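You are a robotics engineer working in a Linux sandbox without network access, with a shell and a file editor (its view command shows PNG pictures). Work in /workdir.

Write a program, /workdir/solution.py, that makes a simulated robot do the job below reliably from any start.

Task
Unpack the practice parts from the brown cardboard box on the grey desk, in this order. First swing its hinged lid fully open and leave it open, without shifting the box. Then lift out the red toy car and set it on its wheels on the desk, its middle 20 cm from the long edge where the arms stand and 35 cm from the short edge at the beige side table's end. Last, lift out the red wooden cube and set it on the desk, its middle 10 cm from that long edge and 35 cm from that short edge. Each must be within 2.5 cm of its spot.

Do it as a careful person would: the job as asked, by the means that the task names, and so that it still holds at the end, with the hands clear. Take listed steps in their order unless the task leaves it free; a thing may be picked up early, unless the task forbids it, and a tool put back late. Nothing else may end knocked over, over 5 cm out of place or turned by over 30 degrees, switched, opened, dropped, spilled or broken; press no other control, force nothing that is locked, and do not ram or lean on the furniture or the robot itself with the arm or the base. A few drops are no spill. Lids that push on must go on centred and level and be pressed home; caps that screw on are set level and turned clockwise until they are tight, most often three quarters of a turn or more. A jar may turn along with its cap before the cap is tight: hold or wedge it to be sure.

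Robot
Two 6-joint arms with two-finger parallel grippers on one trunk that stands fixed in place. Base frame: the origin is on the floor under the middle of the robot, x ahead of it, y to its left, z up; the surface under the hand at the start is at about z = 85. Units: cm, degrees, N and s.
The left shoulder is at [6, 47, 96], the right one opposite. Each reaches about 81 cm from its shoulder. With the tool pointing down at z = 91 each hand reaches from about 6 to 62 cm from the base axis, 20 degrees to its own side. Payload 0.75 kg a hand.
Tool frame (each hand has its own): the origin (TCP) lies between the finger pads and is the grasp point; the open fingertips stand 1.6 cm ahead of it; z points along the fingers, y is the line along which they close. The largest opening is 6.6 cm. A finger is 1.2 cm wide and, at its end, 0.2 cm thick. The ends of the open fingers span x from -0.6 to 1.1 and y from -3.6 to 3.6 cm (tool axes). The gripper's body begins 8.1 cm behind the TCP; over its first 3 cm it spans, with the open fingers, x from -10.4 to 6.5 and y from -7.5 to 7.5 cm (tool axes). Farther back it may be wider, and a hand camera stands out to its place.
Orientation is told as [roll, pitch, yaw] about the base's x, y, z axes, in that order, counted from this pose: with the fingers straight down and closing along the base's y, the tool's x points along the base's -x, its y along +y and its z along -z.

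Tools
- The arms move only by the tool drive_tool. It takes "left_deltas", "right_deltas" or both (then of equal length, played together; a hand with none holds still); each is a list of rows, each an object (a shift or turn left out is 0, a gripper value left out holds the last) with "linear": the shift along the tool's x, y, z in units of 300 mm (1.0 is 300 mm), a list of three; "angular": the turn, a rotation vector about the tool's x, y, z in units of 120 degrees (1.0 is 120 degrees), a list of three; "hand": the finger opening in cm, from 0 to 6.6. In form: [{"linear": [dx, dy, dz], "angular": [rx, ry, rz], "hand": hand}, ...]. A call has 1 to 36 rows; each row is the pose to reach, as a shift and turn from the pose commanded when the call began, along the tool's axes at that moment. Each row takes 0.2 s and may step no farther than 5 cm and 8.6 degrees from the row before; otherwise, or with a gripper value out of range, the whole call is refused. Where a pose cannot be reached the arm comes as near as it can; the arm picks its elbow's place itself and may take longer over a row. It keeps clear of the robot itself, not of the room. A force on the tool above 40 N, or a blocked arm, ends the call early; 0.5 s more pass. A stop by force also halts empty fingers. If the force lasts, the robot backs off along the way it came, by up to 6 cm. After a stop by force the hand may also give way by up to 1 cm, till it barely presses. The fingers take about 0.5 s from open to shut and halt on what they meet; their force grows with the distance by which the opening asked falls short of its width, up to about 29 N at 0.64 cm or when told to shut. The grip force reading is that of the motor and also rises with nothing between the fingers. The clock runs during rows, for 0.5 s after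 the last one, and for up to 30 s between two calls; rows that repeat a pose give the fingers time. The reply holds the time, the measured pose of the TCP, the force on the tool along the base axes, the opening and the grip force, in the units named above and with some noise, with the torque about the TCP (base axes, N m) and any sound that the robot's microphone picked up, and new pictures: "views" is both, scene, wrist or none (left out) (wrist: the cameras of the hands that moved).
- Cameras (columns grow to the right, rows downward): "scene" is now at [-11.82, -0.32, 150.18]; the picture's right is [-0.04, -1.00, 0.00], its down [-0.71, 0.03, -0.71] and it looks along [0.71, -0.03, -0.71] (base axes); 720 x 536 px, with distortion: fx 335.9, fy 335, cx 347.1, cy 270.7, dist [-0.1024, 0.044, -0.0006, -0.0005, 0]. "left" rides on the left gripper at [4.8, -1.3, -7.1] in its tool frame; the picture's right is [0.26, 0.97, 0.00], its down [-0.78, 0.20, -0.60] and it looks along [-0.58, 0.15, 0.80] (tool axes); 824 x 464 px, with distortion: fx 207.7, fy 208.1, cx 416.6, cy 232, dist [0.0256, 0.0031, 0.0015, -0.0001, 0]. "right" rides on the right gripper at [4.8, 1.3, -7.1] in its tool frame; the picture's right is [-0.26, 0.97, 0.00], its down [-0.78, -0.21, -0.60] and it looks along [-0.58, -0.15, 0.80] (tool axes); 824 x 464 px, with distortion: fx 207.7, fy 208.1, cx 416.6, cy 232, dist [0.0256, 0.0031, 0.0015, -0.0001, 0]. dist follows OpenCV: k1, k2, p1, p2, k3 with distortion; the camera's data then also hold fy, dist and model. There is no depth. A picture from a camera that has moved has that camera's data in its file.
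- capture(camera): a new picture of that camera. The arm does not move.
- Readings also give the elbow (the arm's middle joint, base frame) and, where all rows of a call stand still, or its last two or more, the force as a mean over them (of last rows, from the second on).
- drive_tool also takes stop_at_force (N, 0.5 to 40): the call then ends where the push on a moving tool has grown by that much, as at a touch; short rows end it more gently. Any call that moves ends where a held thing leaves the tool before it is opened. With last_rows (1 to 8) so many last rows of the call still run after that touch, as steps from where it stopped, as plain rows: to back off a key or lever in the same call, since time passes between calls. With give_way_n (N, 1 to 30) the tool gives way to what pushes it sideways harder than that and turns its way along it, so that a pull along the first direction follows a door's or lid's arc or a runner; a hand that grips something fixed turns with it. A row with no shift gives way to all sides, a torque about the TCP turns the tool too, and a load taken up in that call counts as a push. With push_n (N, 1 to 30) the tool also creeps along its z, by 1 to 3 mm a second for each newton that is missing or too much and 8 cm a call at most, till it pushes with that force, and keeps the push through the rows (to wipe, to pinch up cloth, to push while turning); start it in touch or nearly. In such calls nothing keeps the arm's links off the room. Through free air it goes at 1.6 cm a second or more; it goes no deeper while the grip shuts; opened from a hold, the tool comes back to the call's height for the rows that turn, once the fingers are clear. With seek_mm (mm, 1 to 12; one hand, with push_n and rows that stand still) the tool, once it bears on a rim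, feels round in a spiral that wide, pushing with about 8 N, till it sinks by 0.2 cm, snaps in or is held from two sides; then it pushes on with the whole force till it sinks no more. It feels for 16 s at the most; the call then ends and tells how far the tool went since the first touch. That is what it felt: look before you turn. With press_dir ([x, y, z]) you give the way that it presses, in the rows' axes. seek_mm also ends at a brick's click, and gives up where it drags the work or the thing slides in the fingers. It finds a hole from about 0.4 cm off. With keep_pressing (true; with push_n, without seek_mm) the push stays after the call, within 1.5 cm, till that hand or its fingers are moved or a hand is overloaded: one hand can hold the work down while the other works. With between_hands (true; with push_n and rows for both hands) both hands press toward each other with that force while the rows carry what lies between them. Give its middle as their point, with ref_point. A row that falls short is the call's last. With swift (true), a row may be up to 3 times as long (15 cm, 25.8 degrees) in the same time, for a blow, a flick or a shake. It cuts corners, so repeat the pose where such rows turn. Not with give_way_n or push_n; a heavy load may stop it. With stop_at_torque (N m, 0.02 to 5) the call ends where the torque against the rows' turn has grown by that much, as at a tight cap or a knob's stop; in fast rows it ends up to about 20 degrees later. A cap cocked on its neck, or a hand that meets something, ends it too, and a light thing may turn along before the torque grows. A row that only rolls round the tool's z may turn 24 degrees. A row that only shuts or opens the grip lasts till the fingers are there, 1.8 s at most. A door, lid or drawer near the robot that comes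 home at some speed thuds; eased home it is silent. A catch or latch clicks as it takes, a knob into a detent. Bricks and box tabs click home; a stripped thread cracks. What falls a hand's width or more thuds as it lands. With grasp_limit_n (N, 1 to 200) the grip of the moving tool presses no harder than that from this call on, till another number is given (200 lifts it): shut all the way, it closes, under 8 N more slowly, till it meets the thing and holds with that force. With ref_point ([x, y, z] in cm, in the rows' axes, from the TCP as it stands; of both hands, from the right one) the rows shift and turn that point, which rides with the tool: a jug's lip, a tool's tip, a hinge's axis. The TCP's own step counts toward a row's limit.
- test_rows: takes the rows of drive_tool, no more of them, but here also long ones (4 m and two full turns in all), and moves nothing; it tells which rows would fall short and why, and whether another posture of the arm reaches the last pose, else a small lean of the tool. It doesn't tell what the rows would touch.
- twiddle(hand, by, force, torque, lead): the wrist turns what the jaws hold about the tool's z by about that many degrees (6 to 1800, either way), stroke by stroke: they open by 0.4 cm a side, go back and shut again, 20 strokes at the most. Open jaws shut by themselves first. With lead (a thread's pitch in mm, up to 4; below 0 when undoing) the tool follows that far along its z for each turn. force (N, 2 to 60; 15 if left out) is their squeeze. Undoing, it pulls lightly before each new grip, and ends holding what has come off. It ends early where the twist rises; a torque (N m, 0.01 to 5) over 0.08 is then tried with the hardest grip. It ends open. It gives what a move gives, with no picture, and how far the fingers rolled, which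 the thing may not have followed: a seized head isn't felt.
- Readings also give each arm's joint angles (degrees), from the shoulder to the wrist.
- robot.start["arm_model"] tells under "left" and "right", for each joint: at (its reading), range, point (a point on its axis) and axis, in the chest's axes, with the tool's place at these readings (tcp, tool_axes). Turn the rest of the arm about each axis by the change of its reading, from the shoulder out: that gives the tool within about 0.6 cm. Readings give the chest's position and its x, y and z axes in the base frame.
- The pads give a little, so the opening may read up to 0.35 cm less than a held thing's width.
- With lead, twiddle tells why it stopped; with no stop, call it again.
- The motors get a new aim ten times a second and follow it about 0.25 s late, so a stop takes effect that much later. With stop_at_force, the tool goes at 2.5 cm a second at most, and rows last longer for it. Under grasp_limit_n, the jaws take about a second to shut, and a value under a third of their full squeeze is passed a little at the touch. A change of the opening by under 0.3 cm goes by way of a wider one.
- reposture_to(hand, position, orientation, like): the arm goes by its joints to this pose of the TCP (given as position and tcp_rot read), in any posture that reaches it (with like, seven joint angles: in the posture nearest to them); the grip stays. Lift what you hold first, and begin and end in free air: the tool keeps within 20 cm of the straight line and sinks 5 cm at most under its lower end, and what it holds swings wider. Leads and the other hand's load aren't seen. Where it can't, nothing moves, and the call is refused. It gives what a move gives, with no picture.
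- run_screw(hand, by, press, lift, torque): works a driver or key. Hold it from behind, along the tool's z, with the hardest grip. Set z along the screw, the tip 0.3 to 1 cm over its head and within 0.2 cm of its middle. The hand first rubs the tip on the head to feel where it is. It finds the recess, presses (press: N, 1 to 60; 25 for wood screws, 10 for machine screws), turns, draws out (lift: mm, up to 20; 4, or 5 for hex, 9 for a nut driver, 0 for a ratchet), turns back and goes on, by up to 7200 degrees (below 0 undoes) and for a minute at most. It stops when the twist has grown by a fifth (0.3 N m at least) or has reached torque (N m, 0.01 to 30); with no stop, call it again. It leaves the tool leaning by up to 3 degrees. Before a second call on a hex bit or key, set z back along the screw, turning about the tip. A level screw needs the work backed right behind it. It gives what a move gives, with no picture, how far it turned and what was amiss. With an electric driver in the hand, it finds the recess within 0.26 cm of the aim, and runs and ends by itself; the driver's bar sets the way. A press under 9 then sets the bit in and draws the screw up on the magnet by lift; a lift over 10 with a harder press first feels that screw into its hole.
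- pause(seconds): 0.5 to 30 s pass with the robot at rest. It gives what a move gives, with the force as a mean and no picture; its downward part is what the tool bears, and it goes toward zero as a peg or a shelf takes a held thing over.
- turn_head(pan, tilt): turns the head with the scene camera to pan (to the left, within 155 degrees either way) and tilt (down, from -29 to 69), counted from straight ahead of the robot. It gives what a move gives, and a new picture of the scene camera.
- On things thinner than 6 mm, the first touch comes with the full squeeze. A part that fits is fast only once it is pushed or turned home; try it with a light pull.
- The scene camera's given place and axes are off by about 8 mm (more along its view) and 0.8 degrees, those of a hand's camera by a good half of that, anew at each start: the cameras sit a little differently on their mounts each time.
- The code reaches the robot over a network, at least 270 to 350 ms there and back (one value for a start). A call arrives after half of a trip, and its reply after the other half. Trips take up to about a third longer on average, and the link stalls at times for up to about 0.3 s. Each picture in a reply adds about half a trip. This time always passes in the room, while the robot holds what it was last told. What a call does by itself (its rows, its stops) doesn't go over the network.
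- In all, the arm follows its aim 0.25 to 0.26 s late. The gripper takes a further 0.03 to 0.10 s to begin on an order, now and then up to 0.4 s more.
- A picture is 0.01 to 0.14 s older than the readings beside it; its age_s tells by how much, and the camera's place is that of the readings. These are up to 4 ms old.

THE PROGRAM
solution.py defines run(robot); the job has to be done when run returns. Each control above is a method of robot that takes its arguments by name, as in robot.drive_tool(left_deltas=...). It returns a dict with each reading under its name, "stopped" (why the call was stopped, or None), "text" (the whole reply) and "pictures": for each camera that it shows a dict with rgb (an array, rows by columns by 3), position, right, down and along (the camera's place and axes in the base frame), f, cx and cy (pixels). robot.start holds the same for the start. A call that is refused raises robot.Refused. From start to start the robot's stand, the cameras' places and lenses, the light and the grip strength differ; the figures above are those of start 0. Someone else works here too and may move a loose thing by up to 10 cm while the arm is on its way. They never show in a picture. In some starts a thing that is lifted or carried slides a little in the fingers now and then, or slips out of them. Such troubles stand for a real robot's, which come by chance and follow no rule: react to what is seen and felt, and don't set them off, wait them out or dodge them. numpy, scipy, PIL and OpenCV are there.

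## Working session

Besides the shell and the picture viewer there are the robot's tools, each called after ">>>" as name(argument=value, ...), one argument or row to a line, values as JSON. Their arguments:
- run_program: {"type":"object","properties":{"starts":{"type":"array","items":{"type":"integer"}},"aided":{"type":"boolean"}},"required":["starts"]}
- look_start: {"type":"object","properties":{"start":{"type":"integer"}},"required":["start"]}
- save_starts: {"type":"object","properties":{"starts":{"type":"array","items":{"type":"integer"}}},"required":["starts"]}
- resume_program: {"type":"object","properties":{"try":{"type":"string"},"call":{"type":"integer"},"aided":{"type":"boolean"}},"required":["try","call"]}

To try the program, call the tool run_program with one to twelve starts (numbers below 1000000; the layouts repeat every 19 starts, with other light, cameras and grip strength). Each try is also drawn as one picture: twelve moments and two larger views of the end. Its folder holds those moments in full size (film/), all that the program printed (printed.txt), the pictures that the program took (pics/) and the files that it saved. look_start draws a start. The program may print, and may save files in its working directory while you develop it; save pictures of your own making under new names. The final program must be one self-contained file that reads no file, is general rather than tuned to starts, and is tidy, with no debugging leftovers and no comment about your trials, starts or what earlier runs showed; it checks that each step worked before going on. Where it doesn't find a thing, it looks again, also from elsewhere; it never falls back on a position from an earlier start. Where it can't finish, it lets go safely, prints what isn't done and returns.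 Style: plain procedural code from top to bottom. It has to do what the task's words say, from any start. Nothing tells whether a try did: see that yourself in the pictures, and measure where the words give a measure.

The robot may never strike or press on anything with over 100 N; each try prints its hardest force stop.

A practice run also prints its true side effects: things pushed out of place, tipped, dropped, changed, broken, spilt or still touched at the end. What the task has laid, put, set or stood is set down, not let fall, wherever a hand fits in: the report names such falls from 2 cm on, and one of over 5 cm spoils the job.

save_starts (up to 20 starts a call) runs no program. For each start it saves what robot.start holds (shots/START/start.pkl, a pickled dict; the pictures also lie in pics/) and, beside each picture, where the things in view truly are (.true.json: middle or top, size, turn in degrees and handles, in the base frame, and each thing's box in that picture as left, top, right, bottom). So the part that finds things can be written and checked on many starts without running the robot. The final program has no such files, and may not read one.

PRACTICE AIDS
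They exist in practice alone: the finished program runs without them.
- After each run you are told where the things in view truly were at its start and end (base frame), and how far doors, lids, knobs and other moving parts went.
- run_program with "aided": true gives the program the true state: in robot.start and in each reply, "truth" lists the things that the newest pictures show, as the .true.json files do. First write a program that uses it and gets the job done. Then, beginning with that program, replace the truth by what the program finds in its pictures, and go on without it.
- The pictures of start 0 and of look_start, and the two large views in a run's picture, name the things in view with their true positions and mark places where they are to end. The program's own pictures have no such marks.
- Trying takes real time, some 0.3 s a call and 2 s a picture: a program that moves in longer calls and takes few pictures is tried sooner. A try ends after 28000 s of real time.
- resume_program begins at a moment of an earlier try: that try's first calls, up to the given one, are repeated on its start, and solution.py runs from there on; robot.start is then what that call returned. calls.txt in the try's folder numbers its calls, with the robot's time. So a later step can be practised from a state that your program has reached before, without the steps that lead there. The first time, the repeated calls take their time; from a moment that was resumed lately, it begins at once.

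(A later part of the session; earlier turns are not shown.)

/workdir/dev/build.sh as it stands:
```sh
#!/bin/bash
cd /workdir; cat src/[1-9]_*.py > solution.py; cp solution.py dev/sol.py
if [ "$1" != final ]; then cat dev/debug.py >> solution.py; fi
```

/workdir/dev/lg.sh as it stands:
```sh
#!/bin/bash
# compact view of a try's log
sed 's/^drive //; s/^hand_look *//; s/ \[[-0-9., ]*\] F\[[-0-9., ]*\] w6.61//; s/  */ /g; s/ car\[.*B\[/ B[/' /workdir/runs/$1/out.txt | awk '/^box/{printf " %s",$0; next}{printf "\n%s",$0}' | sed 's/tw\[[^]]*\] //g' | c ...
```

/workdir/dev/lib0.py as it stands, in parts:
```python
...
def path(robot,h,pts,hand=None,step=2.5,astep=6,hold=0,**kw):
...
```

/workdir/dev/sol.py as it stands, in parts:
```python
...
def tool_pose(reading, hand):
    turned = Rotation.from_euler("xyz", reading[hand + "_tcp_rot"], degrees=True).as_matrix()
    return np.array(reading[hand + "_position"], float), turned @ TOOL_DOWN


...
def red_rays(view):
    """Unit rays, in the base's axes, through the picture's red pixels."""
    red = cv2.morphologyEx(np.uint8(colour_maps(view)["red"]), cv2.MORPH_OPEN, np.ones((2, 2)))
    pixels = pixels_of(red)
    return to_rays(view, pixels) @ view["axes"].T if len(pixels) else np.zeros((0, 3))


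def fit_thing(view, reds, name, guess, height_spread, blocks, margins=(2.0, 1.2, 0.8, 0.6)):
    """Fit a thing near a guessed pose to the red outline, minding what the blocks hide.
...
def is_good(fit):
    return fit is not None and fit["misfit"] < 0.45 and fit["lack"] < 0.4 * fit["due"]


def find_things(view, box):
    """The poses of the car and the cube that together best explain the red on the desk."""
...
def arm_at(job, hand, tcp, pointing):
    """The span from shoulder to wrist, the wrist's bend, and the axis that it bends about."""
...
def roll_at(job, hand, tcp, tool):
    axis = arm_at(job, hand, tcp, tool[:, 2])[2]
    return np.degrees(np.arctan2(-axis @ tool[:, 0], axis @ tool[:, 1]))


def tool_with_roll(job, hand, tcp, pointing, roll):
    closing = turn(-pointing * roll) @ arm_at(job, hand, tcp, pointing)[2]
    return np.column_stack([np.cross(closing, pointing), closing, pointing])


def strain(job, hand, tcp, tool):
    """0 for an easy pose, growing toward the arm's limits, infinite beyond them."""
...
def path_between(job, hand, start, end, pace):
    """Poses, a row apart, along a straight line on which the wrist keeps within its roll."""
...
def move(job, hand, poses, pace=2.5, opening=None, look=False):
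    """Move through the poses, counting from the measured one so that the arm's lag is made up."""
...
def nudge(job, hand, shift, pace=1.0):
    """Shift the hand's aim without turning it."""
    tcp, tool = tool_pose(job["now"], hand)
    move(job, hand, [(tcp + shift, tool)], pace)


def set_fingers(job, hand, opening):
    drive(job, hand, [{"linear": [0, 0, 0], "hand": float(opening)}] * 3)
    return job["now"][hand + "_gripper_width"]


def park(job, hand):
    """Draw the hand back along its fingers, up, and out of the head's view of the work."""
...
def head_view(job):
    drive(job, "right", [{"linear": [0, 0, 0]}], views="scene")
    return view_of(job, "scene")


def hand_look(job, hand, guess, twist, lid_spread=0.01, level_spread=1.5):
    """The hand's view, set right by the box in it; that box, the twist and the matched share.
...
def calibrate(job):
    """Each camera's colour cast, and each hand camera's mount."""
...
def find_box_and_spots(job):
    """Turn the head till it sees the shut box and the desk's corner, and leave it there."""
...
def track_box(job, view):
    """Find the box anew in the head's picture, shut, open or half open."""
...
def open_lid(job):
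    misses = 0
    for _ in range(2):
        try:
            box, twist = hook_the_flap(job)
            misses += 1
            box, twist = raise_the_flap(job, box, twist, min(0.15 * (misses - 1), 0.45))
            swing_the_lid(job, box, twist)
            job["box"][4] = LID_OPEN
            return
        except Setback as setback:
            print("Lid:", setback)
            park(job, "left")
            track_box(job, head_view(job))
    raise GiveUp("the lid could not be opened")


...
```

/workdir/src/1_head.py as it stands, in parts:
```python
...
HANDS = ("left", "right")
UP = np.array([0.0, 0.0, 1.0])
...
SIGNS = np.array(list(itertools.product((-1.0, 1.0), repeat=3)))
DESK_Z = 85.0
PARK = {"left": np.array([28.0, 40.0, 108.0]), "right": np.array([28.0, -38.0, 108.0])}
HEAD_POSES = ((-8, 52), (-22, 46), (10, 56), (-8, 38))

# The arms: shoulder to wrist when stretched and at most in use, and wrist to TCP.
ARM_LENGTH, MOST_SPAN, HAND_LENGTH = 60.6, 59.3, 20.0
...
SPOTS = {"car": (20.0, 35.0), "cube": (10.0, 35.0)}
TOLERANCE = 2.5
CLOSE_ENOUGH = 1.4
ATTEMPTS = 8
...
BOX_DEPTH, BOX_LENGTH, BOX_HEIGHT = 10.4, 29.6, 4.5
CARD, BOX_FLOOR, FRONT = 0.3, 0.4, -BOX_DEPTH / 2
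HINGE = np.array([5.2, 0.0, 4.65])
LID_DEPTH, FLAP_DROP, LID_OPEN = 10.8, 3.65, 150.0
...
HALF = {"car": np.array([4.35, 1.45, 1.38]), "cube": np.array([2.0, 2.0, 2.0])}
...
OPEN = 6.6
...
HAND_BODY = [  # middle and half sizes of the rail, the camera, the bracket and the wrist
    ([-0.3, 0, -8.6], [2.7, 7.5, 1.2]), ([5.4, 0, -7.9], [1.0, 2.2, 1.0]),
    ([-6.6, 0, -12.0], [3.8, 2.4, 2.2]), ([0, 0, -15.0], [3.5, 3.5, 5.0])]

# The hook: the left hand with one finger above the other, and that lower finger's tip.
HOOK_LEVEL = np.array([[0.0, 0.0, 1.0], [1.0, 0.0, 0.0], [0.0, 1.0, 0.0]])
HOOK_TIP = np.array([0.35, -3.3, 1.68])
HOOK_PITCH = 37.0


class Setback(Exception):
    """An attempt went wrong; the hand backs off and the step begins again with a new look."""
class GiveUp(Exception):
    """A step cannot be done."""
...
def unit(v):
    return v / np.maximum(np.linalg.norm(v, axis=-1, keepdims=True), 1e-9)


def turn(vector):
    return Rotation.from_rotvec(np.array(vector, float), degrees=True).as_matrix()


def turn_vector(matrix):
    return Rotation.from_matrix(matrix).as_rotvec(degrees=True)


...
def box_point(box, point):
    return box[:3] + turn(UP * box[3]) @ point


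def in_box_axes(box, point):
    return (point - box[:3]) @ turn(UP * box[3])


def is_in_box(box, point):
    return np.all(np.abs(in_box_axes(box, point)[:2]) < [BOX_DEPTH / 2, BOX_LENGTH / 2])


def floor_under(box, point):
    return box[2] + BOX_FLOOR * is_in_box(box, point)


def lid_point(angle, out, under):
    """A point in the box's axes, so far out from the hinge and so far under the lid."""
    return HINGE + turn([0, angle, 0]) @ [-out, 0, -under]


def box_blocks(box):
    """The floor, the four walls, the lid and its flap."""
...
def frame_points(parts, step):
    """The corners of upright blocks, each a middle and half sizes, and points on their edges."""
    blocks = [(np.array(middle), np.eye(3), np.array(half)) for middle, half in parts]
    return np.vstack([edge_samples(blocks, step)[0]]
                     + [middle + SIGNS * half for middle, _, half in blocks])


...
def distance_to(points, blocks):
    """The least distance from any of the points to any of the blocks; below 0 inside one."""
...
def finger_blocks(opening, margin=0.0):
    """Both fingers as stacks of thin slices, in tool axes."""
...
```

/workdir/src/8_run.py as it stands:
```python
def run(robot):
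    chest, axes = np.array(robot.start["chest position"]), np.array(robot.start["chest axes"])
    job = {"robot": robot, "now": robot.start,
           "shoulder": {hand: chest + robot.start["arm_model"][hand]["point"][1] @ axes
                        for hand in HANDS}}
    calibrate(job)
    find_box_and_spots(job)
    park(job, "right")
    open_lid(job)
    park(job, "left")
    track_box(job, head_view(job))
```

```bash
cd /workdir/dev && ./lg.sh 012_start2 150 | sed -n '6,22p'; ./lg.sh 012_start4 150 | sed -n '6,22p'
```

```text
#3 t15.3 l n5 [27.58, 13.88, 90.75] L-0.0 B[35.5, 15.0]/-90.0 box[34.4 14.9 84.83 -0.82 0. ] sh0.99 tip[-2.2 -0.76 2.26]
#4 t17.7 l n4 [28.61, 13.95, 89.53] L-0.0 B[35.5, 15.0]/-90.0 box[34.39 15.22 84.72 -1. 0. ] sh0.97 tip[-1.18 -1. 1.16]
#5 t20.1 l n5 [29.39, 14.03, 88.81] L-0.0 B[35.5, 15.0]/-90.0 box[34.38 15.17 84.7 -0.85 0. ] sh0.94 tip[-0.39 -0.86 0.46]
#6 t22.2 l n3 [29.69, 14.18, 88.62] L-0.0 B[35.5, 15.0]/-90.0 box[34.38 15.28 84.69 -0.88 0. ] sh0.88 tip[-0.11 -0.82 0.28]
#7 t24.2 l n3 [29.88, 14.37, 88.58] L-0.0 B[35.5, 15.0]/-90.0 box[34.38 15.27 84.75 -0.83 -0.17] sh0.93 tip[ 0.07 -0.54 0.19]
#8 t26.6 l n4 [29.96, 14.24, 89.09] L-0.0 B[35.5, 15.0]/-90.0 box[34.44 15.17 84.66 -0.9 0.54] sh0.93 tip[ 0.02 -0.58 0.8 ]
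#9 t29.1 l n5 [29.88, 14.16, 90.5] L6.8 B[35.7, 15.0]/-90.0 box[34.62 14.87 84.94 -0.66 6.01] sh0.99 tip[-0.13 -0.41 1.91]
#10 t31.5 l n4 [29.6, 14.21, 91.81] L12.8 B[35.8, 14.9]/-90.0 box[34.71 14.79 85.05 -0.66 11.38] sh1.00 tip[-0.47 -0.29 3.1 ]
#11 t33.9 l n4 [29.47, 14.18, 92.78] L17.3 B[35.8, 14.9]/-90.0 box[34.75 14.75 85. -0.7 16.19] sh0.99 tip[-0.64 -0.3 4.12]
#12 t36.2 l n4 [29.42, 14.13, 93.94] L21.4 B[35.8, 14.9]/-90.0 box[34.84 14.38 85.03 -0.53 20.25] sh1.00 tip[-0.8 0.07 5.26]
#13 t38.6 l n4 [29.7, 14.12, 95.1] L21.4 B[35.8, 14.9]/-90.0 box[34.88 14.15 85.17 -0.38 21.67] sh0.91 tip[-0.57 0.22 6.27] box[34.94 12.71 84.97 0.39
#14 t47.6 l n22 [46.54, 14.02, 101.17] L55.6 B[38.3, 14.9]/-91.0 box[ 34.86 14.31 85.11 -0.5 130. ] sh0.00 tip[15.55 0.04 12.59]
#15 t52.5 l n19 [28.52, 39.69, 107.81] L55.6 B[38.3, 14.9]/-91.0
#16 t53.5 r n1 [27.95, -38.19, 107.84] L55.6 B[38.3, 14.9]/-91.0
track_box [37.37 14.13 83.71 -1.35 55.67]
#17 t60.3 l n17 [27.14, 14.44, 100.62] L55.6 B[38.3, 14.9]/-91.0 box[38.65 12.28 84.48 0. 0. ] sh0.80 tip[-6.68 2.63 12.47]
#18 t63.1 l n5 [30.19, 11.91, 94.24] L55.6 B[38.3, 14.9]/-91.0 box[37.82 13.88 85.33 -0.28 0. ] sh0.68 tip[-2.94 -1.69 5.24]
#3 t14.6 l n5 [29.38, 11.36, 90.98] [50.5, 4.2, -90.6] F[-1.6, -2.6, 6.4] w6.6 L-0.0 B[35.5, 10.0]/-90.0 box[36.34 11.88 84.79 -0.21 0. ] sh1.00 tip[-
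#4 t17.3 l n5 [30.56, 11.34, 89.47] [50.7, 3.9, -90.6] F[-2.0, -2.3, 6.4] w6.6 L-0.0 B[35.5, 10.0]/-90.0 box[36.32 11.92 84.84 -0.13 0. ] sh0.93 tip[-
#5 t20.0 l n5 [31.32, 11.66, 88.71] [50.6, 4.4, -90.2] F[-4.3, 8.9, 3.7] w6.6 L-0.0 B[35.5, 10.0]/-90.0 box[36.31 11.75 84.86 0.07 0. ] sh0.94 tip[-0.
#6 t22.2 l n3 [31.8, 11.56, 88.65] [50.6, 4.1, -90.5] F[-3.5, 4.4, 4.8] w6.6 L-0.0 B[35.5, 10.0]/-90.0 box[36.32 11.99 84.86 0.05 0. ] sh0.95 tip[ 0.0
#7 t24.5 l n3 [31.88, 11.68, 88.6] [50.2, 5.0, -90.9] F[-1.2, 5.1, -4.6] w6.6 L-0.0 B[35.6, 10.0]/-90.0 box[36.4 11.87 84.9 -0.1 -0.22] sh0.99 tip[0. 
#8 t27.1 l n4 [31.98, 11.68, 89.04] [50.0, 5.2, -90.4] F[-1.1, 0.0, -11.0] w6.6 L-0.0 B[35.7, 10.0]/-90.0 box[36.5 11.74 84.8 -0.16 -0.01] sh0.97 tip[
#9 t29.9 l n5 [31.93, 11.64, 90.89] [50.6, 4.2, -90.1] F[0.9, 0.4, -10.6] w6.6 L8.4 B[36.0, 10.0]/-90.0 box[36.86 11.86 84.96 -0.24 7.23] sh0.93 tip[-
#10 t32.5 l n4 [31.63, 11.5, 91.98] [50.8, 4.0, -90.5] F[2.2, -0.5, -10.3] w6.6 L13.5 B[36.0, 9.9]/-90.0 box[36.88 11.69 84.94 -0.25 12.35] sh0.98 tip
#11 t35.0 l n4 [31.35, 11.56, 93.01] [50.8, 4.0, -90.5] F[0.7, 0.0, -10.1] w6.6 L17.0 B[36.0, 9.9]/-90.0 box[36.89 11.59 84.97 -0.21 15.43] sh0.98 tip
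#12 t37.5 l n4 [31.38, 11.46, 94.13] [50.8, 4.0, -90.8] F[1.0, -0.5, -9.1] w6.6 L17.0 B[36.0, 9.9]/-90.0 box[36.93 11.26 84.81 -0.1 16.1 ] sh0.99 tip[
#13 t40.0 l n4 [31.72, 11.59, 95.19] [50.5, 3.8, -90.6] F[1.1, -1.8, -9.0] w6.6 L17.0 B[36.0, 9.9]/-90.0 box[36.98 10.82 84.85 0.13 15.72] sh1.00 tip[
#14 t48.9 l n22 [48.62, 10.7, 101.13] [38.9, 2.9, -89.8] F[-12.7, 15.5, -4.1] w6.6 L17.0 B[36.0, 9.9]/-90.0 box[ 36.96 11.01 84.79 -0.02 130. ] sh0.00
#15 t54.0 l n20 [28.36, 39.74, 107.91] [0.0, 0.3, -18.0] F[11.0, -4.6, 4.9] w6.6 L17.0 B[36.0, 9.9]/-90.0
#16 t55.0 r n1 [28.04, -37.91, 107.68] [0.8, 0.2, 22.0] F[2.1, 0.9, 0.4] w6.6 L17.0 B[36.0, 9.9]/-90.0
track_box [36.69 8.53 84.57 0.73 0. ]
#17 t59.8 l n17 [26.96, 8.48, 100.65] [53.4, 0.3, -88.6] F[-0.8, 14.2, -1.4] w6.6 L17.0 B[36.0, 9.9]/-90.0 box[36.99 8.61 84.64 0.26 0. ] sh0.83 tip[-
#18 t62.7 l n4 [28.3, 7.68, 94.89] [50.9, 4.2, -90.4] F[-1.2, -2.3, 5.7] w6.6 L17.0 B[36.0, 9.9]/-90.0 box[36.83 10.95 84.5 -0.08 0. ] sh0.76 tip[-4.0
```

```bash
cd /workdir/dev && python - <<'E'
from sol import *
for a,x,z in ((0,-5.2,.4),(1,-5.1,.9),(3.5,-5.1,1.4),(8.5,-5.2,2.3),(14,-5.28,3.4),(19.5,-5.25,4.5),(25,-5.05,5.6),(32,-4.7,6.8)):
    d=turn([0,a,0]).T@(np.array([x,0,z])-HINGE); print(a,round(-d[0],2),round(-d[2],2))
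E
cat > ../src/5_lid.py <<'E'
# ---------------------------------------------------------------- the lid

def tip_for(angle):
    """Where the hooking fingertip is, in the box's axes, with the lid at this angle."""
    return lid_point(angle, *(np.interp(angle, HOOK_PATH[:, 0], HOOK_PATH[:, k]) for k in (1, 2)))


def hook_pose(box, twist, angle, offset=(0, 0, 0)):
    """The pose to ask for that has the lower fingertip under the lid at this angle."""
    pitch = np.interp(angle, HOOK_PATH[:, 0], HOOK_PATH[:, 3])
    tool = turn(UP * box[3]) @ turn([0, pitch, 0]) @ HOOK_LEVEL
    return box_point(box, tip_for(angle) + offset) - tool @ HOOK_TIP, turn(twist).T @ tool


def hook_tip(job, box, twist):
    tcp, tool = tool_pose(job["now"], "left")
    return in_box_axes(box, tcp + turn(twist) @ tool @ HOOK_TIP)


def move_tip(job, box, twist, tool, tip, pace, look=False):
    shift = turn(UP * box[3]) @ (tip - hook_tip(job, box, twist))
    move(job, "left", [(tool_pose(job["now"], "left")[0] + shift, tool)], pace, look=look)


def look_at_box(job, guess, twist, lids, lid_spread, most_shift=3.0):
    """The box and the twist in the left hand's picture, trying each of these lid angles."""
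    looks = [hand_look(job, "left", np.r_[guess[:4], lid], twist, lid_spread) for lid in lids]
    _, box, twist, share = max(looks, key=lambda look: look[3])
    if share < 0.55 or np.linalg.norm(box[:2] - guess[:2]) > most_shift:
        raise Setback("the box is not where it was")
    return box, twist


def hook_the_flap(job):
    """Glide the lower fingertip in under the flap, up to the front wall, watching the gap."""
    box, twist = np.r_[job["box"][:2], DESK_Z, job["box"][3:]], np.zeros(3)
    move(job, "left", [hook_pose(box, twist, max(0, box[4] - 7), [-5.5, 0, 11.6])], opening=OPEN,
         look=True)
    box, twist = look_at_box(job, box, twist, (box[4], box[4] + 15), 4, most_shift=6.0)
    angle = max(0, box[4] - 7)
    move(job, "left", [hook_pose(box, twist, angle, [-3.8, 0, 5.6])], look=True)
    box, twist = look_at_box(job, box, twist, box[4:], 2)
    tool, entry = hook_pose(box, twist, angle)[1], tip_for(angle)
    for gap, height in ((2.4, 2.0), (1.2, 0.7), (0.4, 0.15), (0, 0), (0, 0), (0, 0)):
        tip = hook_tip(job, box, twist)
        if tip[0] > entry[0] - 0.2 and tip[2] < entry[2] + 0.3:
            break
        aim = [entry[0] - gap, 0 if gap > 2 else tip[1], min(entry[2] + height, tip[2])]
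        move_tip(job, box, twist, tool, aim, max(0.3, gap / 2), look=True)
        box, twist = look_at_box(job, box, twist, box[4:], 0.5)
    return box, twist, angle


def raise_the_flap(job, box, twist, start, deeper):
    """Lift the hooked flap in small steps till the fingertip is well over the wall."""
    offset = np.array([deeper, hook_tip(job, box, twist)[1], 0])
    tool = tool_pose(job["now"], "left")[1]
    angles = [angle for angle in HOOK_PATH[:, 0] if start < angle <= FLAP_CLEAR]
    for angle in angles:
        move_tip(job, box, twist, tool, tip_for(angle) + offset, 0.5, look=angle == FLAP_CLEAR)
    if angles:
        box, twist = look_at_box(job, box, twist, (FLAP_CLEAR, 16, 0), 5)
        if box[4] < FLAP_CLEAR - 6:
            raise Setback("the flap slipped off the finger")
    return box, twist


def swing_the_lid(job, box, twist):
    """Push the lid over along its arc, and ease it to its stop."""
    for stage in (48, 130):
        if box[4] < stage:
            angles = np.arange(stage, box[4] + 3, -8)[::-1]
            move(job, "left", [hook_pose(box, twist, angle) for angle in angles], 1.0, look=True)
            box, twist = look_at_box(job, box, twist, (stage, stage - 15), 8)
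            if box[4] < stage - (7 if stage < 90 else 15):
                raise Setback("the lid does not follow the finger")
    aim = LID_OPEN
    for _ in range(3):
        move(job, "left", [hook_pose(box, twist, angle) for angle in (136, aim - 6)], 0.8)
        move(job, "left", [hook_pose(box, twist, aim)], 0.4)
        move(job, "left", [hook_pose(box, twist, 136, [-0.8, 0, 1.2])], 1.0, look=True)
        box, twist = look_at_box(job, box, twist, (LID_OPEN - 2,), 8)
        if box[4] > LID_OPEN - 4:
            return
        aim += min(LID_OPEN - 1 - box[4], 5)
    raise Setback("the lid does not go fully open")


def open_lid(job):
    lifts = 0
    for _ in range(ATTEMPTS):
        try:
            box, twist, angle = hook_the_flap(job)
            deeper, lifts = min(0.15 * lifts, 0.45) * (angle == 0), lifts + 1
            box, twist = raise_the_flap(job, box, twist, angle, deeper)
            swing_the_lid(job, box, twist)
            job["box"][4] = LID_OPEN
            park(job, "left")
            return
        except Setback as setback:
            print("Lid:", setback)
            park(job, "left")
            track_box(job, head_view(job))
    raise GiveUp("the lid could not be opened")


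E
python - <<'E'
p='../src/1_head.py'; s=open(p).read()
s=s.replace("CARD, BOX_FLOOR, FRONT = 0.3, 0.4, -BOX_DEPTH / 2\n","CARD, BOX_FLOOR = 0.3, 0.4\n")
s=s.replace("HOOK_PITCH = 37.0\n",'''HOOK_PATH = np.array([  # lid angle; the tip's place out from the hinge and under the lid; pitch
    [0, 10.4, 4.25, 37], [1, 10.23, 3.93, 37], [3.5, 10.08, 3.87, 37], [8.5, 9.94, 3.86, 37],
    [14, 9.87, 3.75, 37], [19.5, 9.8, 3.63, 37], [25, 9.69, 3.47, 37], [32, 9.53, 3.42, 37],
    [45, 9.0, 3.3, 37], [60, 8.5, 2.5, 37], [75, 8.5, 1.5, 37], [90, 8.5, 0.5, 37],
    [105, 8.5, 0.3, 40], [135, 8.5, 0.3, 50], [143, 8.5, 0.3, 55]])
FLAP_CLEAR = 32
''')
open(p,'w').write(s)
p='../src/8_run.py'; s=open(p).read()
s=s.replace('''    park(job, "left")\n''','')
open(p,'w').write(s)
E
./build.sh; sed -i 's/ w6.61\/\//  w6.6[0-9]*\/\//' lg.sh; sed -i 's/\]  w6/] w6/' lg.sh
```

```text
0 10.4 4.25
1 10.23 3.93
3.5 10.08 3.87
8.5 9.94 3.86
14 9.87 3.75
19.5 9.8 3.63
25 9.69 3.47
32 9.54 3.42
```

```bash
cd /workdir/dev && cat > ../src/6_plan.py <<'E'
# ---------------------------------------------------------------- planning a pick and a place

def hand_points(opening):
    fingers = [middle + SIGNS * half for middle, _, half in finger_blocks(opening)]
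    return np.vstack(fingers + [frame_points(HAND_BODY, 1.2)])


def way_out(tool):
    """The way in to a thing and out again: half as steep as the fingers lean, a cm up a unit."""
    way = UP - tool[:, 2]
    return way / way[2]


def grasps_of(job, name, pose, hands, blocks, turn_cost):
    """The grasps within reach and clear of the blocks, the best first."""
    middle, axes = pose
    floor = middle[2] - np.abs(axes[2]) @ HALF[name]
    found = []
    for k in np.flatnonzero((np.abs(axes[2]) < 0.5) & (2 * HALF[name] < OPEN - 1.5)):
        for slack in (1.2, 1.7, 2.5):
            opening = 2 * HALF[name][k] + slack
            shape = hand_points(opening)
            for hand, side, lean in itertools.product(hands, (-1, 1), range(-40, 41, 5)):
                closing = side * axes[:, k]
                pointing = turn(closing * lean) @ -UP
                tool = np.column_stack([np.cross(closing, pointing), closing, pointing])
                points, out = shape @ tool.T, way_out(tool)
                for gap, gap_cost in TIP_GAPS[name]:
                    tcp = np.r_[(middle - tool @ PAD)[:2], floor + gap - points[:, 2].min()]
                    cost = max(strain(job, hand, tcp + up * out, tool) for up in (0, LIFT))
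                    if cost == np.inf:
                        continue
                    room = distance_to(np.vstack([tcp + up * out + points for up in (0, 2, 4)]),
                                       blocks)
                    if room < 0.1:
                        continue
                    cost += 2.5 * max(0, 1.2 - min(room, slack / 2)) + 0.7 * max(0, 1.5 - room)
                    cost += gap_cost + 0.6 * (lean / 40) ** 2
                    swing = turn_vector(tool_pose(job["now"], hand)[1].T @ tool)
                    cost += turn_cost * np.linalg.norm(swing)
                    found.append({"cost": cost, "hand": hand, "opening": opening,
                                  "width": opening - slack, "grasp": (tcp, tool)})
    return sorted(found, key=lambda grasp: grasp["cost"])


def best_place(job, name, pose, grasp, spot, blocks, limit):
    """The cost and the hand's pose for setting the thing on its spot, or else toward it.

    Short of the spot, the thing is left where the other hand can take it on.
    """
    hand, (tcp, tool) = grasp["hand"], grasp["grasp"]
    height = np.abs(pose[1][2]) @ HALF[name]
    toward_arm = unit((job["shoulder"][hand] - spot) * [1, 1, 0])
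    options = []
    for short, yaw in itertools.product((0, 4, 8, 12), range(-180, 180, 15)):
        middle, turned = spot + short * toward_arm + height * UP, turn(UP * yaw)
        if short and short + 4 > np.linalg.norm((pose[0] - spot)[:2]):
            continue
        place = (middle + turned @ (tcp - pose[0]), turned @ tool)
        cost = max(strain(job, hand, place[0] + up * way_out(place[1]), place[1])
                   for up in (0, LIFT))
        cost += (4 + short / 4 if short else 0) + abs(yaw) / 300
        cost += 0.8 * abs((turned @ pose[1])[0, 0]) * (name == "car")
        options.append((cost, len(options), place, middle, turned @ pose[1]))
    shape, best = hand_points(grasp["opening"]), (limit, None)
    for cost, _, place, middle, axes in sorted(options):
        if cost >= best[0]:
            break
        ends = [(at + LIFT * way_out(turned), turned) for at, turned in ((tcp, tool), place)]
        points = np.vstack([place[0] + shape @ place[1].T, middle + (SIGNS * HALF[name]) @ axes.T])
        room = distance_to(points, blocks)
        if room > 0.8 and cost + max(0, 2.5 - room) < best[0] and 0.8 < distance_to(np.vstack(
                [at + shape @ turned.T for at, turned in path_between(job, hand, *ends, 5)]), blocks):
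            best = (cost + max(0, 2.5 - room), place)
    return best


def plan_move(job, name, things, box, spot, hands, turn_cost):
    """The best grasp of a thing together with the hand's pose for setting it down."""
    blocks = box_blocks(box)[1:] + [(*pose, HALF[other]) for other, pose in things.items()
                                    if other != name]
    best, least = None, 100.0
    for grasp in grasps_of(job, name, things[name], hands, blocks, turn_cost):
        if grasp["cost"] >= least:
            break
        cost, place = best_place(job, name, things[name], grasp, spot, blocks,
                                 least - grasp["cost"])
        if place is not None:
            best, least = dict(grasp, place=place), grasp["cost"] + cost
    if best is None:
        raise Setback(f"no way was found to take hold of the {name}")
    return best


E
cat > ../src/7_carry.py <<'E'
# ---------------------------------------------------------------- picking and placing

def carried_over(pose, old_box, new_box):
    """A pose as it stands to one box, put to the other."""
    return (box_point(new_box, in_box_axes(old_box, pose[0])),
            turn(UP * (new_box[3] - old_box[3])) @ pose[1])


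def look_from_hand(job, hand, box, twist):
    """The hand's view with the box and the twist as it shows them, if it shows the box."""
    view, seen, seen_twist, share = hand_look(job, hand, box, twist)
    return (view, seen, seen_twist) if share > 0.5 else (view, box, np.zeros(3))


def survey(job, wanted):
    """The things' poses as the head sees them; the hands look for the wanted one if need be."""
    view = head_view(job)
    track_box(job, view)
    things = find_things(view, job["box"])
    for hand, *offset in LOOKOUTS:
        if wanted in things or job["box"][4] < 90:
            break
        box = np.r_[job["box"][:2], DESK_Z, job["box"][3:]]
        tcp = box_point(box, offset)
        move(job, hand, [(tcp, tool_with_roll(job, hand, tcp, -UP, 0))], opening=OPEN, look=True)
        view, box, _ = look_from_hand(job, hand, box, np.zeros(3))
        for name, pose in find_things(view, box).items():
            things.setdefault(name, carried_over(pose, box, job["box"]))
        park(job, hand)
    return things


def look_at_thing(job, hand, name, pose, box, twist):
    """The thing's pose, the box and the twist, from the hand's new picture."""
    view, box, twist = look_from_hand(job, hand, box, twist)
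    spread = 0.3 if is_in_box(box, pose[0]) else 1.5
    guess = (np.r_[pose[0][:2], floor_under(box, pose[0]) + np.abs(pose[1][2]) @ HALF[name]],
             pose[1]) if spread < 1 else pose
    fit = fit_thing(view, red_rays(view), name, guess, spread,
                    box_blocks(box)[1:] + view["fingers"])
    if not is_good(fit):
        raise Setback(f"the {name} is not where it was")
    return fit["pose"], box, twist


def size_up(job, name, seen):
    """Bring a hand over the thing, and plan the move from that hand's own picture."""
    box = np.r_[job["box"][:2], DESK_Z, job["box"][3:]]
    things = {other: carried_over(pose, job["box"], box) for other, pose in seen.items()}
    spot = np.r_[job["spots"][name][:2], DESK_Z]
    plan = plan_move(job, name, things, box, spot, HANDS, 0.001)
    hand, (tcp, tool) = plan["hand"], plan["grasp"]
    job["busy"] = hand
    move(job, hand, [(tcp + 10 * way_out(tool), tool)], opening=OPEN, look=True)
    view, box, twist = look_from_hand(job, hand, box, np.zeros(3))
    things = {other: carried_over(pose, job["box"], box) for other, pose in seen.items()}
    expected, near = things[name], find_things(view, box)
    if name not in near or np.linalg.norm((near[name][0] - expected[0])[:2]) > 3.5:
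        raise Setback(f"the {name} is not where it was")
    things.update(near)
    things[name], box, twist = look_at_thing(job, hand, name, near[name], box, twist)
    shift = (things[name][0] - seen[name][0]) * [1, 1, 0]
    desk = things[name][0][2] - HALF[name][2] - BOX_FLOOR * is_in_box(box, things[name][0])
    spot = np.r_[(job["spots"][name] + shift)[:2], desk]
    return plan_move(job, name, things, box, spot, [hand], 0.008), things[name], box, twist


def pick_up(job, name, plan, pose, box, twist):
    """Go down round the thing, looking again on the way, and grip it."""
    hand, (tcp, tool) = plan["hand"], plan["grasp"]
    asked = turn(twist).T @ tool
    for up, pace in ((6.5, 2.0), (4.5, 1.0), (2.0, 0.8)):
        move(job, hand, [(tcp + up * way_out(tool), asked)], pace, plan["opening"], look=True)
        new, box, twist = look_at_thing(job, hand, name, pose, box, twist)
        turned = new[1] @ pose[1].T
        if np.linalg.norm(new[0] - pose[0]) > 2.0 or np.linalg.norm(turn_vector(turned)) > 15:
            raise Setback(f"the {name} has moved")
        tcp, pose = tcp + new[0] - pose[0], new
        if up > 6:
            tool = turned @ tool
            asked = turn(twist).T @ tool
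    move(job, hand, [(tcp + 0.7 * way_out(tool), asked)], 0.6)
    move(job, hand, [(tcp, asked)], 0.4)
    if abs(set_fingers(job, hand, 0) - plan["width"] + 0.15) > 0.6:
        set_fingers(job, hand, plan["opening"])
        raise Setback(f"the fingers did not close squarely on the {name}")
    job["held"] = plan["width"]
    return tool_pose(job["now"], hand)[0] - tcp, twist


def is_holding(job, hand):
    return job["held"] is not None and job["now"][hand + "_gripper_width"] > job["held"] - 1.2


def lower_to_touch(job, hand, most):
    """Sink in short steps till the hand falls behind its aim and bears on something."""
    step, behind, forces = 0.35, 0.0, [job["now"][hand + "_ft_force"][2]]
    for _ in range(int(most / step)):
        before = job["now"][hand + "_position"][2]
        nudge(job, hand, -step * UP)
        behind = max(0.0, behind + step - before + job["now"][hand + "_position"][2] - 0.04)
        forces.append(job["now"][hand + "_ft_force"][2])
        if behind > 0.8 or (behind > 0.3 and forces[-1] > np.median(forces[:3]) + 5):
            nudge(job, hand, behind * UP)
            return True
    return False


def carry_and_set(job, name, plan, off, twist):
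    """Lift the gripped thing over the wall, take it to its place and set it down by touch."""
    hand, (goal, tool) = plan["hand"], plan["place"]
    start, gripped = tool_pose(job["now"], hand)
    goal, tool = goal + off, tool @ plan["grasp"][1].T @ turn(twist).T @ plan["grasp"][1]
    lift = LIFT if np.linalg.norm(goal - start) > 5 else 3.5
    legs = [((start + lift * way_out(gripped), gripped), 1.0)] * 2
    legs += [((goal + lift * way_out(tool), tool), 2.0), ((goal + 3.0 * UP, tool), 1.0),
             ((goal + 1.7 * UP, tool), 0.5)]
    for pose, pace in legs:
        move(job, hand, [pose], pace)
        if not is_holding(job, hand):
            raise Setback(f"the {name} slipped out of the fingers")
    if not lower_to_touch(job, hand, 5.0) or not is_holding(job, hand):
        raise Setback(f"the {name} did not come to rest in the fingers")
    set_fingers(job, hand, plan["opening"])
    job["held"] = None


def back_off(job):
    """Set down whatever the busy hand still holds, and park it."""
    hand = job["busy"]
    for _ in range(3):
        try:
            if is_holding(job, hand):
                opening = job["held"] + 1.2
                try:
                    lower_to_touch(job, hand, 14.0)
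                finally:
                    job["held"] = None
                    set_fingers(job, hand, opening)
            job["held"] = None
            park(job, hand)
            return
        except Setback as setback:
            print("Backing off:", setback)


E
cat > ../src/8_run.py <<'E'
# ---------------------------------------------------------------- the job

def is_placed(job, name, things):
    """Whether the thing was set down by hand and is now seen on its spot."""
    if name not in things or name not in job["set"]:
        return False
    miss = np.linalg.norm((things[name][0] - job["spots"][name])[:2])
    return miss < (CLOSE_ENOUGH if job["moves"][name] < 3 else TOLERANCE - 0.5)


def unpack(job):
    """Open the lid and bring the things to their spots, till a last look finds all in order."""
    for _ in range(3 * ATTEMPTS):
        try:
            things = survey(job, (job["left to do"] or [None])[0])
            job["left to do"] = ["lid"] * int(job["box"][4] < LID_OPEN - 25) + [
                name for name in SPOTS if not is_placed(job, name, things)]
            if not job["left to do"]:
                return
            name = job["left to do"][0]
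            if name == "lid":
                job["busy"] = "left"
                open_lid(job)
                job["left to do"].pop(0)
            elif name in things:
                plan, pose, box, twist = size_up(job, name, things)
                job["set"].discard(name)
                carry_and_set(job, name, plan, *pick_up(job, name, plan, pose, box, twist))
                job["set"].add(name)
                job["moves"][name] += 1
        except Setback as setback:
            print("Once more:", setback)
        back_off(job)
    raise GiveUp("too many attempts failed")


def run(robot):
    chest, axes = np.array(robot.start["chest position"]), np.array(robot.start["chest axes"])
    job = {"robot": robot, "now": robot.start, "busy": "left", "held": None, "set": set(),
           "moves": dict.fromkeys(SPOTS, 0), "left to do": ["lid", *SPOTS],
           "shoulder": {hand: chest + robot.start["arm_model"][hand]["point"][1] @ axes
                        for hand in HANDS}}
    try:
        calibrate(job)
        find_box_and_spots(job)
        park(job, "right")
        open_lid(job)
        job["left to do"].pop(0)
        unpack(job)
        print("Done: the lid is open, and the car and the cube are on their spots.")
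    except (GiveUp, Setback, robot.Refused) as trouble:
        back_off(job)
        print(f"Not done: {', '.join(job['left to do'])} ({trouble}).")
E
python - <<'E'
p='../src/1_head.py'; s=open(p).read()
s=s.replace('''
# The hook:''','''PAD = np.array([0.3, 0.0, 0.7])

# Heights of the fingertips over the floor when gripping, each with its cost, and the lift.
TIP_GAPS = {"car": ((0.45, 0.0),), "cube": ((0.9, 0.0), (1.5, 0.5))}
LIFT = 6.2

# The hook:''')
s=s.replace('''(-8, 38))
''','''(-8, 38))
LOOKOUTS = (("left", -1, 4, 18), ("right", -3, -24, 20), ("left", -6, 20, 20))
''')
open(p,'w').write(s)
E
./build.sh; cat > t_plan.py <<'E'
import pickle,time
from sol import *
np.set_printoptions(precision=2,suppress=True,linewidth=200)
s=pickle.load(open('../shots/0/start.pkl','rb'))
job={'now':s,'shoulder':{h:np.array(s['chest position'])+s['arm_model'][h]['point'][1]@np.array(s['chest axes']) for h in HANDS}}
def show(name,things,box,b0):
    spot=b0[:3]+({'car':[5.5,-25,0],'cube':[-4.5,-25,0]}[name]); t=time.time()
    try: p=plan_move(job,name,things,box,spot,HANDS,.001)
    except Setback as e: print(name,e); return
    g,pl=p['grasp'],p['place']; blocks=box_blocks(box)[1:]
    print(f"{name} {p['hand']:5} c{p['cost']:.1f} o{p['opening']:.1f} z{g[0][2]:.1f} dir{g[1][:,2]} y{g[1][:,1].round()} span{arm_at(job,p['hand'],g[0],g[1][:,2])[0]:.0f} roll{roll_at(job,p['hand'],*g):.0f} room{distance_to(g[0]+hand_points(p['opening'])@g[1].T,blocks):.2f} | {(pl[0]-spot)[:2].round()} dir{pl[1][:,2]} span{arm_at(job,p['hand'],pl[0],pl[1][:,2])[0]:.0f} roll{roll_at(job,p['hand'],*pl):.0f} {time.time()-t:.1f}s")
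if __name__=='__main__':
  for c in ((40.5,15),(35.5,10),(35.5,15)):
    b0=np.r_[c,85,0,150.]; box=b0+[.4,0,0,0,0]
    for dy in (0,-3,5):
        T={'car':(box[:3]+[0,-6+dy,1.78],turn(UP*-90)),'cube':(box[:3]+[0,7,2.4],turn(UP*0))}; show('car',T,box,b0)
    for dy in (0,4,-10,-18):
        T={'car':(b0[:3]+[5.5,-25,1.38],turn(UP*-90)),'cube':(box[:3]+[0,7+dy,2.4],turn(UP*0))}; show('cube',T,box,b0)
E
python t_plan.py
```

```text
car right c3.8 o4.1 z87.7 dir[-0.    0.57 -0.82] y[-1. -0. -0.] span57 roll50 room0.35 | [ 0. -0.] dir[-0.    0.57 -0.82] span48 roll81 1.4s
car right c3.3 o4.1 z87.7 dir[-0.    0.5  -0.87] y[-1. -0. -0.] span56 roll49 room0.42 | [ 0. -0.] dir[-0.    0.5  -0.87] span49 roll74 0.8s
car left  c3.7 o4.1 z87.7 dir[ 0.   -0.57 -0.82] y[1. 0. 0.] span42 roll-89 room0.35 | [-0.  0.] dir[ 0.41 -0.41 -0.82] span59 roll16 1.8s
cube left  c0.3 o6.5 z88.1 dir[ 0.42  0.   -0.91] y[0. 1. 0.] span38 roll63 room1.48 | [-0.  0.] dir[ 0.21 -0.37 -0.91] span57 roll3 1.2s
cube left  c3.6 o5.2 z88.7 dir[ 0.   -0.42 -0.91] y[1. 0. 0.] span39 roll-89 room0.40 | [-0.  0.] dir[ 0.21 -0.37 -0.91] span57 roll3 2.4s
cube left  c0.3 o6.5 z88.1 dir[ 0.42  0.   -0.91] y[0. 1. 0.] span45 roll69 room1.48 | [-0.  0.] dir[ 0.21 -0.37 -0.91] span57 roll3 1.2s
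cube right c3.9 o5.2 z88.7 dir[ 0.    0.42 -0.91] y[-1. -0. -0.] span56 roll46 room0.40 | [ 0. -0.] dir[ 0.    0.42 -0.91] span43 roll63 1.1s
car right c2.7 o4.1 z87.6 dir[-0.    0.26 -0.97] y[-1. -0. -0.] span56 roll36 room0.57 | [0. 0.] dir[-0.    0.26 -0.97] span45 roll60 0.5s
car right c2.4 o4.1 z87.6 dir[-0.    0.17 -0.98] y[-1. -0. -0.] span55 roll36 room0.67 | [0. 0.] dir[-0.    0.17 -0.98] span47 roll55 0.2s
car right c3.2 o4.1 z87.7 dir[-0.    0.5  -0.87] y[-1. -0. -0.] span56 roll42 room0.42 | [ 0. -0.] dir[-0.    0.5  -0.87] span42 roll82 1.0s
cube left  c0.9 o6.5 z88.8 dir[ 0.5   0.   -0.87] y[0. 1. 0.] span37 roll83 room1.50 | [-0.  0.] dir[ 0.25 -0.43 -0.87] span58 roll12 2.3s
cube left  c4.1 o5.2 z88.8 dir[ 0.   -0.5  -0.87] y[1. 0. 0.] span35 roll-89 room0.28 | [-0.  0.] dir[ 0.25 -0.43 -0.87] span58 roll12 3.0s
cube left  c0.9 o6.5 z88.8 dir[ 0.5   0.   -0.87] y[0. 1. 0.] span46 roll83 room1.50 | [-0.  0.] dir[ 0.25 -0.43 -0.87] span58 roll12 2.3s
cube right c2.8 o5.2 z88.6 dir[ 0.    0.17 -0.98] y[-1. -0. -0.] span54 roll37 room0.60 | [0. 0.] dir[ 0.    0.17 -0.98] span40 roll46 0.6s
car right c3.2 o4.1 z87.7 dir[-0.    0.5  -0.87] y[-1. -0. -0.] span56 roll42 room0.42 | [ 0. -0.] dir[-0.    0.5  -0.87] span45 roll74 1.1s
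car right c2.9 o4.1 z87.7 dir[-0.    0.42 -0.91] y[-1. -0. -0.] span55 roll41 room0.47 | [ 0. -0.] dir[-0.    0.42 -0.91] span46 roll66 0.9s
car right c4.2 o4.1 z87.7 dir[-0.    0.64 -0.77] y[-1. -0. -0.] span57 roll47 room0.28 | [ 0. -0.] dir[-0.    0.64 -0.77] span43 roll92 1.9s
cube left  c0.3 o6.5 z88.1 dir[ 0.42  0.   -0.91] y[0. 1. 0.] span34 roll71 room1.48 | [-0.  0.] dir[ 0.21 -0.37 -0.91] span55 roll9 1.0s
cube left  c3.6 o5.2 z88.7 dir[ 0.   -0.42 -0.91] y[1. 0. 0.] span34 roll-88 room0.40 | [-0.  0.] dir[ 0.11 -0.41 -0.91] span55 roll-12 2.1s
cube left  c0.3 o6.5 z88.1 dir[ 0.42  0.   -0.91] y[0. 1. 0.] span42 roll76 room1.48 | [-0.  0.] dir[ 0.21 -0.37 -0.91] span55 roll9 1.1s
cube right c3.4 o5.2 z88.7 dir[ 0.    0.34 -0.94] y[-1. -0. -0.] span55 roll39 room0.47 | [0. 0.] dir[ 0.    0.34 -0.94] span41 roll51 1.0s
```

>>> run_program(
  starts=[2,3,4],
  aided=true,
)

```text
start 2: the program ran to its end; ended at 23 s after 8 calls; force stops 0; side effects: mailer is still touched; picture: runs/013_start2/film.png
truly, at the start (base frame, cm): mailer box lid middle [34.4, 15.0, 89.3], turned to -0.0 degrees (shut 0.0, open 150.0); grey desk front strip top [33.5, 25.0, 85.0], turned -90.0 degrees; cardboard mailer box middle [35.5, 15.0, 87.2], turned -90.0 degrees; pendant reset key middle [60.2, 6.6, 89.7], slid to -0.0 (shut 0.0, open 0.2); teach pendant middle [64.9, 8.7, 88.1], turned -89.0 degrees
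truly, at the end (base frame, cm): mailer box lid middle [34.5, 15.0, 89.3], turned to -0.0 degrees (shut 0.0, open 150.0); cardboard mailer box middle [35.6, 15.0, 87.2], turned -90.0 degrees; pendant reset key middle [60.2, 6.6, 89.7], slid to -0.0 (shut 0.0, open 0.2); teach pendant middle [64.9, 8.7, 88.1], turned -89.0 degrees
truly, parts that move: mailer box lid turns from 0 (shut) to 150 (open) degrees: -0 at the start, -0 to -0 on the way, -0 at the end; pendant reset key slides from 0 (shut) to 2 (open) mm: -0 at the start, -0 to -0 on the way, -0 at the end
 deeper)
                 ~~~~~~~~~~~~~~^^^^^^^^^^^^^^^^^^^^^^^^^^^^^^^^
  File "solution.py", line 796, in raise_the_flap
    move_tip(job, box, twist, tool, tip_for(angle) + offset, 0.5, look=angle == FLAP_CLEAR)
    ~~~~~~~~^^^^^^^^^^^^^^^^^^^^^^^^^^^^^^^^^^^^^^^^^^^^^^^^^^^^^^^^^^^^^^^^^^^^^^^^^^^^^^^
  File "solution.py", line 758, in move_tip
    move(job, "left", [(tool_pose(job["now"], "left")[0] + shift, tool)], pace, look=look)
    ~~~~^^^^^^^^^^^^^^^^^^^^^^^^^^^^^^^^^^^^^^^^^^^^^^^^^^^^^^^^^^^^^^^^^^^^^^^^^^^^^^^^^^
  File "solution.py", line 613, in move
    path += [path[-1]] * look
            ~~~~~~~~~~~^~~~~~
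TypeError: can't multiply sequence by non-int of type 'numpy.bool'

start 3: the program ran to its end; ended at 23 s after 8 calls; force stops 0; side effects: mailer is still touched; picture: runs/013_start3/film.png
truly, at the start (base frame, cm): mailer box lid middle [39.4, 15.0, 89.3], turned to -0.0 degrees (shut 0.0, open 150.0); grey desk front strip top [38.5, 25.0, 85.0], turned -90.0 degrees; cardboard mailer box middle [40.5, 15.0, 87.2], turned -90.0 degrees; pendant reset key middle [65.2, 6.6, 89.7], slid to -0.0 (shut 0.0, open 0.2)
truly, at the end (base frame, cm): mailer box lid middle [39.5, 15.0, 89.3], turned to -0.0 degrees (shut 0.0, open 150.0); cardboard mailer box middle [40.5, 15.0, 87.2], turned -90.0 degrees; pendant reset key middle [65.2, 6.6, 89.7], slid to -0.0 (shut 0.0, open 0.2); teach pendant middle [69.9, 8.7, 88.1], turned -89.0 degrees
truly, parts that move: mailer box lid turns from 0 (shut) to 150 (open) degrees: -0 at the start, -0 to -0 on the way, -0 at the end; pendant reset key slides from 0 (shut) to 2 (open) mm: -0 at the start, -0 to -0 on the way, -0 at the end
 deeper)
                 ~~~~~~~~~~~~~~^^^^^^^^^^^^^^^^^^^^^^^^^^^^^^^^
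  File "solution.py", line 796, in raise_the_flap
    move_tip(job, box, twist, tool, tip_for(angle) + offset, 0.5, look=angle == FLAP_CLEAR)
    ~~~~~~~~^^^^^^^^^^^^^^^^^^^^^^^^^^^^^^^^^^^^^^^^^^^^^^^^^^^^^^^^^^^^^^^^^^^^^^^^^^^^^^^
  File "solution.py", line 758, in move_tip
    move(job, "left", [(tool_pose(job["now"], "left")[0] + shift, tool)], pace, look=look)
    ~~~~^^^^^^^^^^^^^^^^^^^^^^^^^^^^^^^^^^^^^^^^^^^^^^^^^^^^^^^^^^^^^^^^^^^^^^^^^^^^^^^^^^
  File "solution.py", line 613, in move
    path += [path[-1]] * look
            ~~~~~~~~~~~^~~~~~
TypeError: can't multiply sequence by non-int of type 'numpy.bool'

start 4: the program ran to its end; ended at 23 s after 8 calls; force stops 0; side effects: mailer is still touched; picture: runs/013_start4/film.png
truly, at the start (base frame, cm): mailer box lid middle [34.4, 10.0, 89.3], turned to -0.0 degrees (shut 0.0, open 150.0); grey desk front strip top [33.5, 20.0, 85.0], turned -90.0 degrees; cardboard mailer box middle [35.5, 10.0, 87.2], turned -90.0 degrees; pendant reset key middle [60.2, 1.6, 89.7], slid to -0.0 (shut 0.0, open 0.2); teach pendant middle [64.9, 3.7, 88.1], turned -89.0 degrees
truly, at the end (base frame, cm): mailer box lid middle [34.4, 10.0, 89.3], turned to -0.0 degrees (shut 0.0, open 150.0); cardboard mailer box middle [35.5, 10.0, 87.2], turned -90.0 degrees; pendant reset key middle [60.2, 1.6, 89.7], slid to -0.0 (shut 0.0, open 0.2); teach pendant middle [64.9, 3.7, 88.1], turned -89.0 degrees
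truly, parts that move: mailer box lid turns from 0 (shut) to 150 (open) degrees: -0 at the start, -0 to -0 on the way, -0 at the end; pendant reset key slides from 0 (shut) to 2 (open) mm: -0 at the start, -0 to -0 on the way, -0 at the end
 deeper)
                 ~~~~~~~~~~~~~~^^^^^^^^^^^^^^^^^^^^^^^^^^^^^^^^
  File "solution.py", line 796, in raise_the_flap
    move_tip(job, box, twist, tool, tip_for(angle) + offset, 0.5, look=angle == FLAP_CLEAR)
    ~~~~~~~~^^^^^^^^^^^^^^^^^^^^^^^^^^^^^^^^^^^^^^^^^^^^^^^^^^^^^^^^^^^^^^^^^^^^^^^^^^^^^^^
  File "solution.py", line 758, in move_tip
    move(job, "left", [(tool_pose(job["now"], "left")[0] + shift, tool)], pace, look=look)
    ~~~~^^^^^^^^^^^^^^^^^^^^^^^^^^^^^^^^^^^^^^^^^^^^^^^^^^^^^^^^^^^^^^^^^^^^^^^^^^^^^^^^^^
  File "solution.py", line 613, in move
    path += [path[-1]] * look
            ~~~~~~~~~~~^~~~~~
TypeError: can't multiply sequence by non-int of type 'numpy.bool'
```

```bash
cd /workdir/dev && python - <<'E'
p='../src/4_move.py'; s=open(p).read()
s=s.replace("    path += [path[-1]] * look\n","    if look:\n        path.append(path[-1])\n")
open(p,'w').write(s)
E
./build.sh; python -m pyflakes sol.py 2>&1 | head
```

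```text
python3.13: No module named pyflakes
```

>>> run_program(
  starts=[2],
  aided=true,
)

```text
start 2: the program ran to its end; ended at 473 s after 162 calls; force stops 2, the hardest at 40 N; side effects: none; picture: runs/014_start2/film.png
truly, at the start (base frame, cm): mailer box lid middle [34.4, 15.0, 89.3], turned to -0.0 degrees (shut 0.0, open 150.0); grey desk front strip top [33.5, 25.0, 85.0], turned -90.0 degrees; cardboard mailer box middle [35.5, 15.0, 87.2], turned -90.0 degrees; pendant reset key middle [60.2, 6.6, 89.7], slid to -0.0 (shut 0.0, open 0.2); teach pendant middle [64.9, 8.7, 88.1], turned -89.0 degrees
truly, at the end (base frame, cm): mailer box lid middle [48.0, 15.2, 93.1], turned to 150.0 degrees (shut 0.0, open 150.0); toy car middle [42.0, -9.8, 86.6], turned -27.0 degrees; grey desk front strip top [33.5, 25.0, 85.0], turned -90.0 degrees; wooden cube middle [30.9, -9.7, 87.0], turned -146.0 degrees; cardboard mailer box middle [37.5, 14.9, 87.2], turned -88.0 degrees; board eraser middle [56.0, 66.5, 86.5], turned -6.0 degrees
truly, parts that move: mailer box lid turns from 0 (shut) to 150 (open) degrees: -0 at the start, -0 to 150 on the way, 150 at the end; pendant reset key slides from 0 (shut) to 2 (open) mm: -0 at the start, -0 to -0 on the way, -0 at the end; toy car wheel turns from 0 (shut) to 360 (open) degrees: -2.7 at the start, -41.5 to -2.7 on the way, -41.5 at the end; pendant teach switch turns from 0 (shut) to 70 (open) degrees: 0 at the start, 0 to 0 on the way, 0 at the end; emergency stop button slides from 0 (shut) to 4 (open) mm: 0 at the start, 0 to 0 on the way, 0 at the end; laptop space bar slides from 0 (shut) to 2 (open) mm: -0 at the start, -0 to -0 on the way, -0 at the end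; toy car wheel turns from 0 (shut) to 360 (open) degrees: -5.2 at the start, -5.2 to -5.2 on the way, -5.2 at the end; toy car wheel turns from 0 (shut) to 360 (open) degrees: -3.7 at the start, -3.7 to -3.7 on the way, -3.7 at the end
Lid: the left arm was stopped: stopped in row 5 (left hand): the force on the tool passed its limit at 40 N (the readings are from after the stop); the commanded pose is now the measured one
Lid: the left arm was stopped: stopped in row 5 (left hand): the force on the tool passed its limit at 40 N (the readings are from after the stop); the commanded pose is now the measured one
Once more: the car is not where it was
Once more: the car is not where it was
Once more: the car is not where it was
Once more: the car is not where it was
Once more: the car is not where it was
Once more: the car is not where it was
Once more: the car is not where it was
Once more: the car is not where it was
Once more: the car is not where it was
Once more: the car is not where it was
Once more: the car is not where it was
Once more: the car is not where it was
Once more: the car is not where it was
Once more: the car is not where it was
Once more: the car is not where it was
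Once more: the car is not where it was
Once more: the car is not where it was
Once more: the car is not where it was
Once more: the car is not where it was
Once more: the car is not where it was
Once more: the car is not where it was
Not done: car (too many attempts failed).
```

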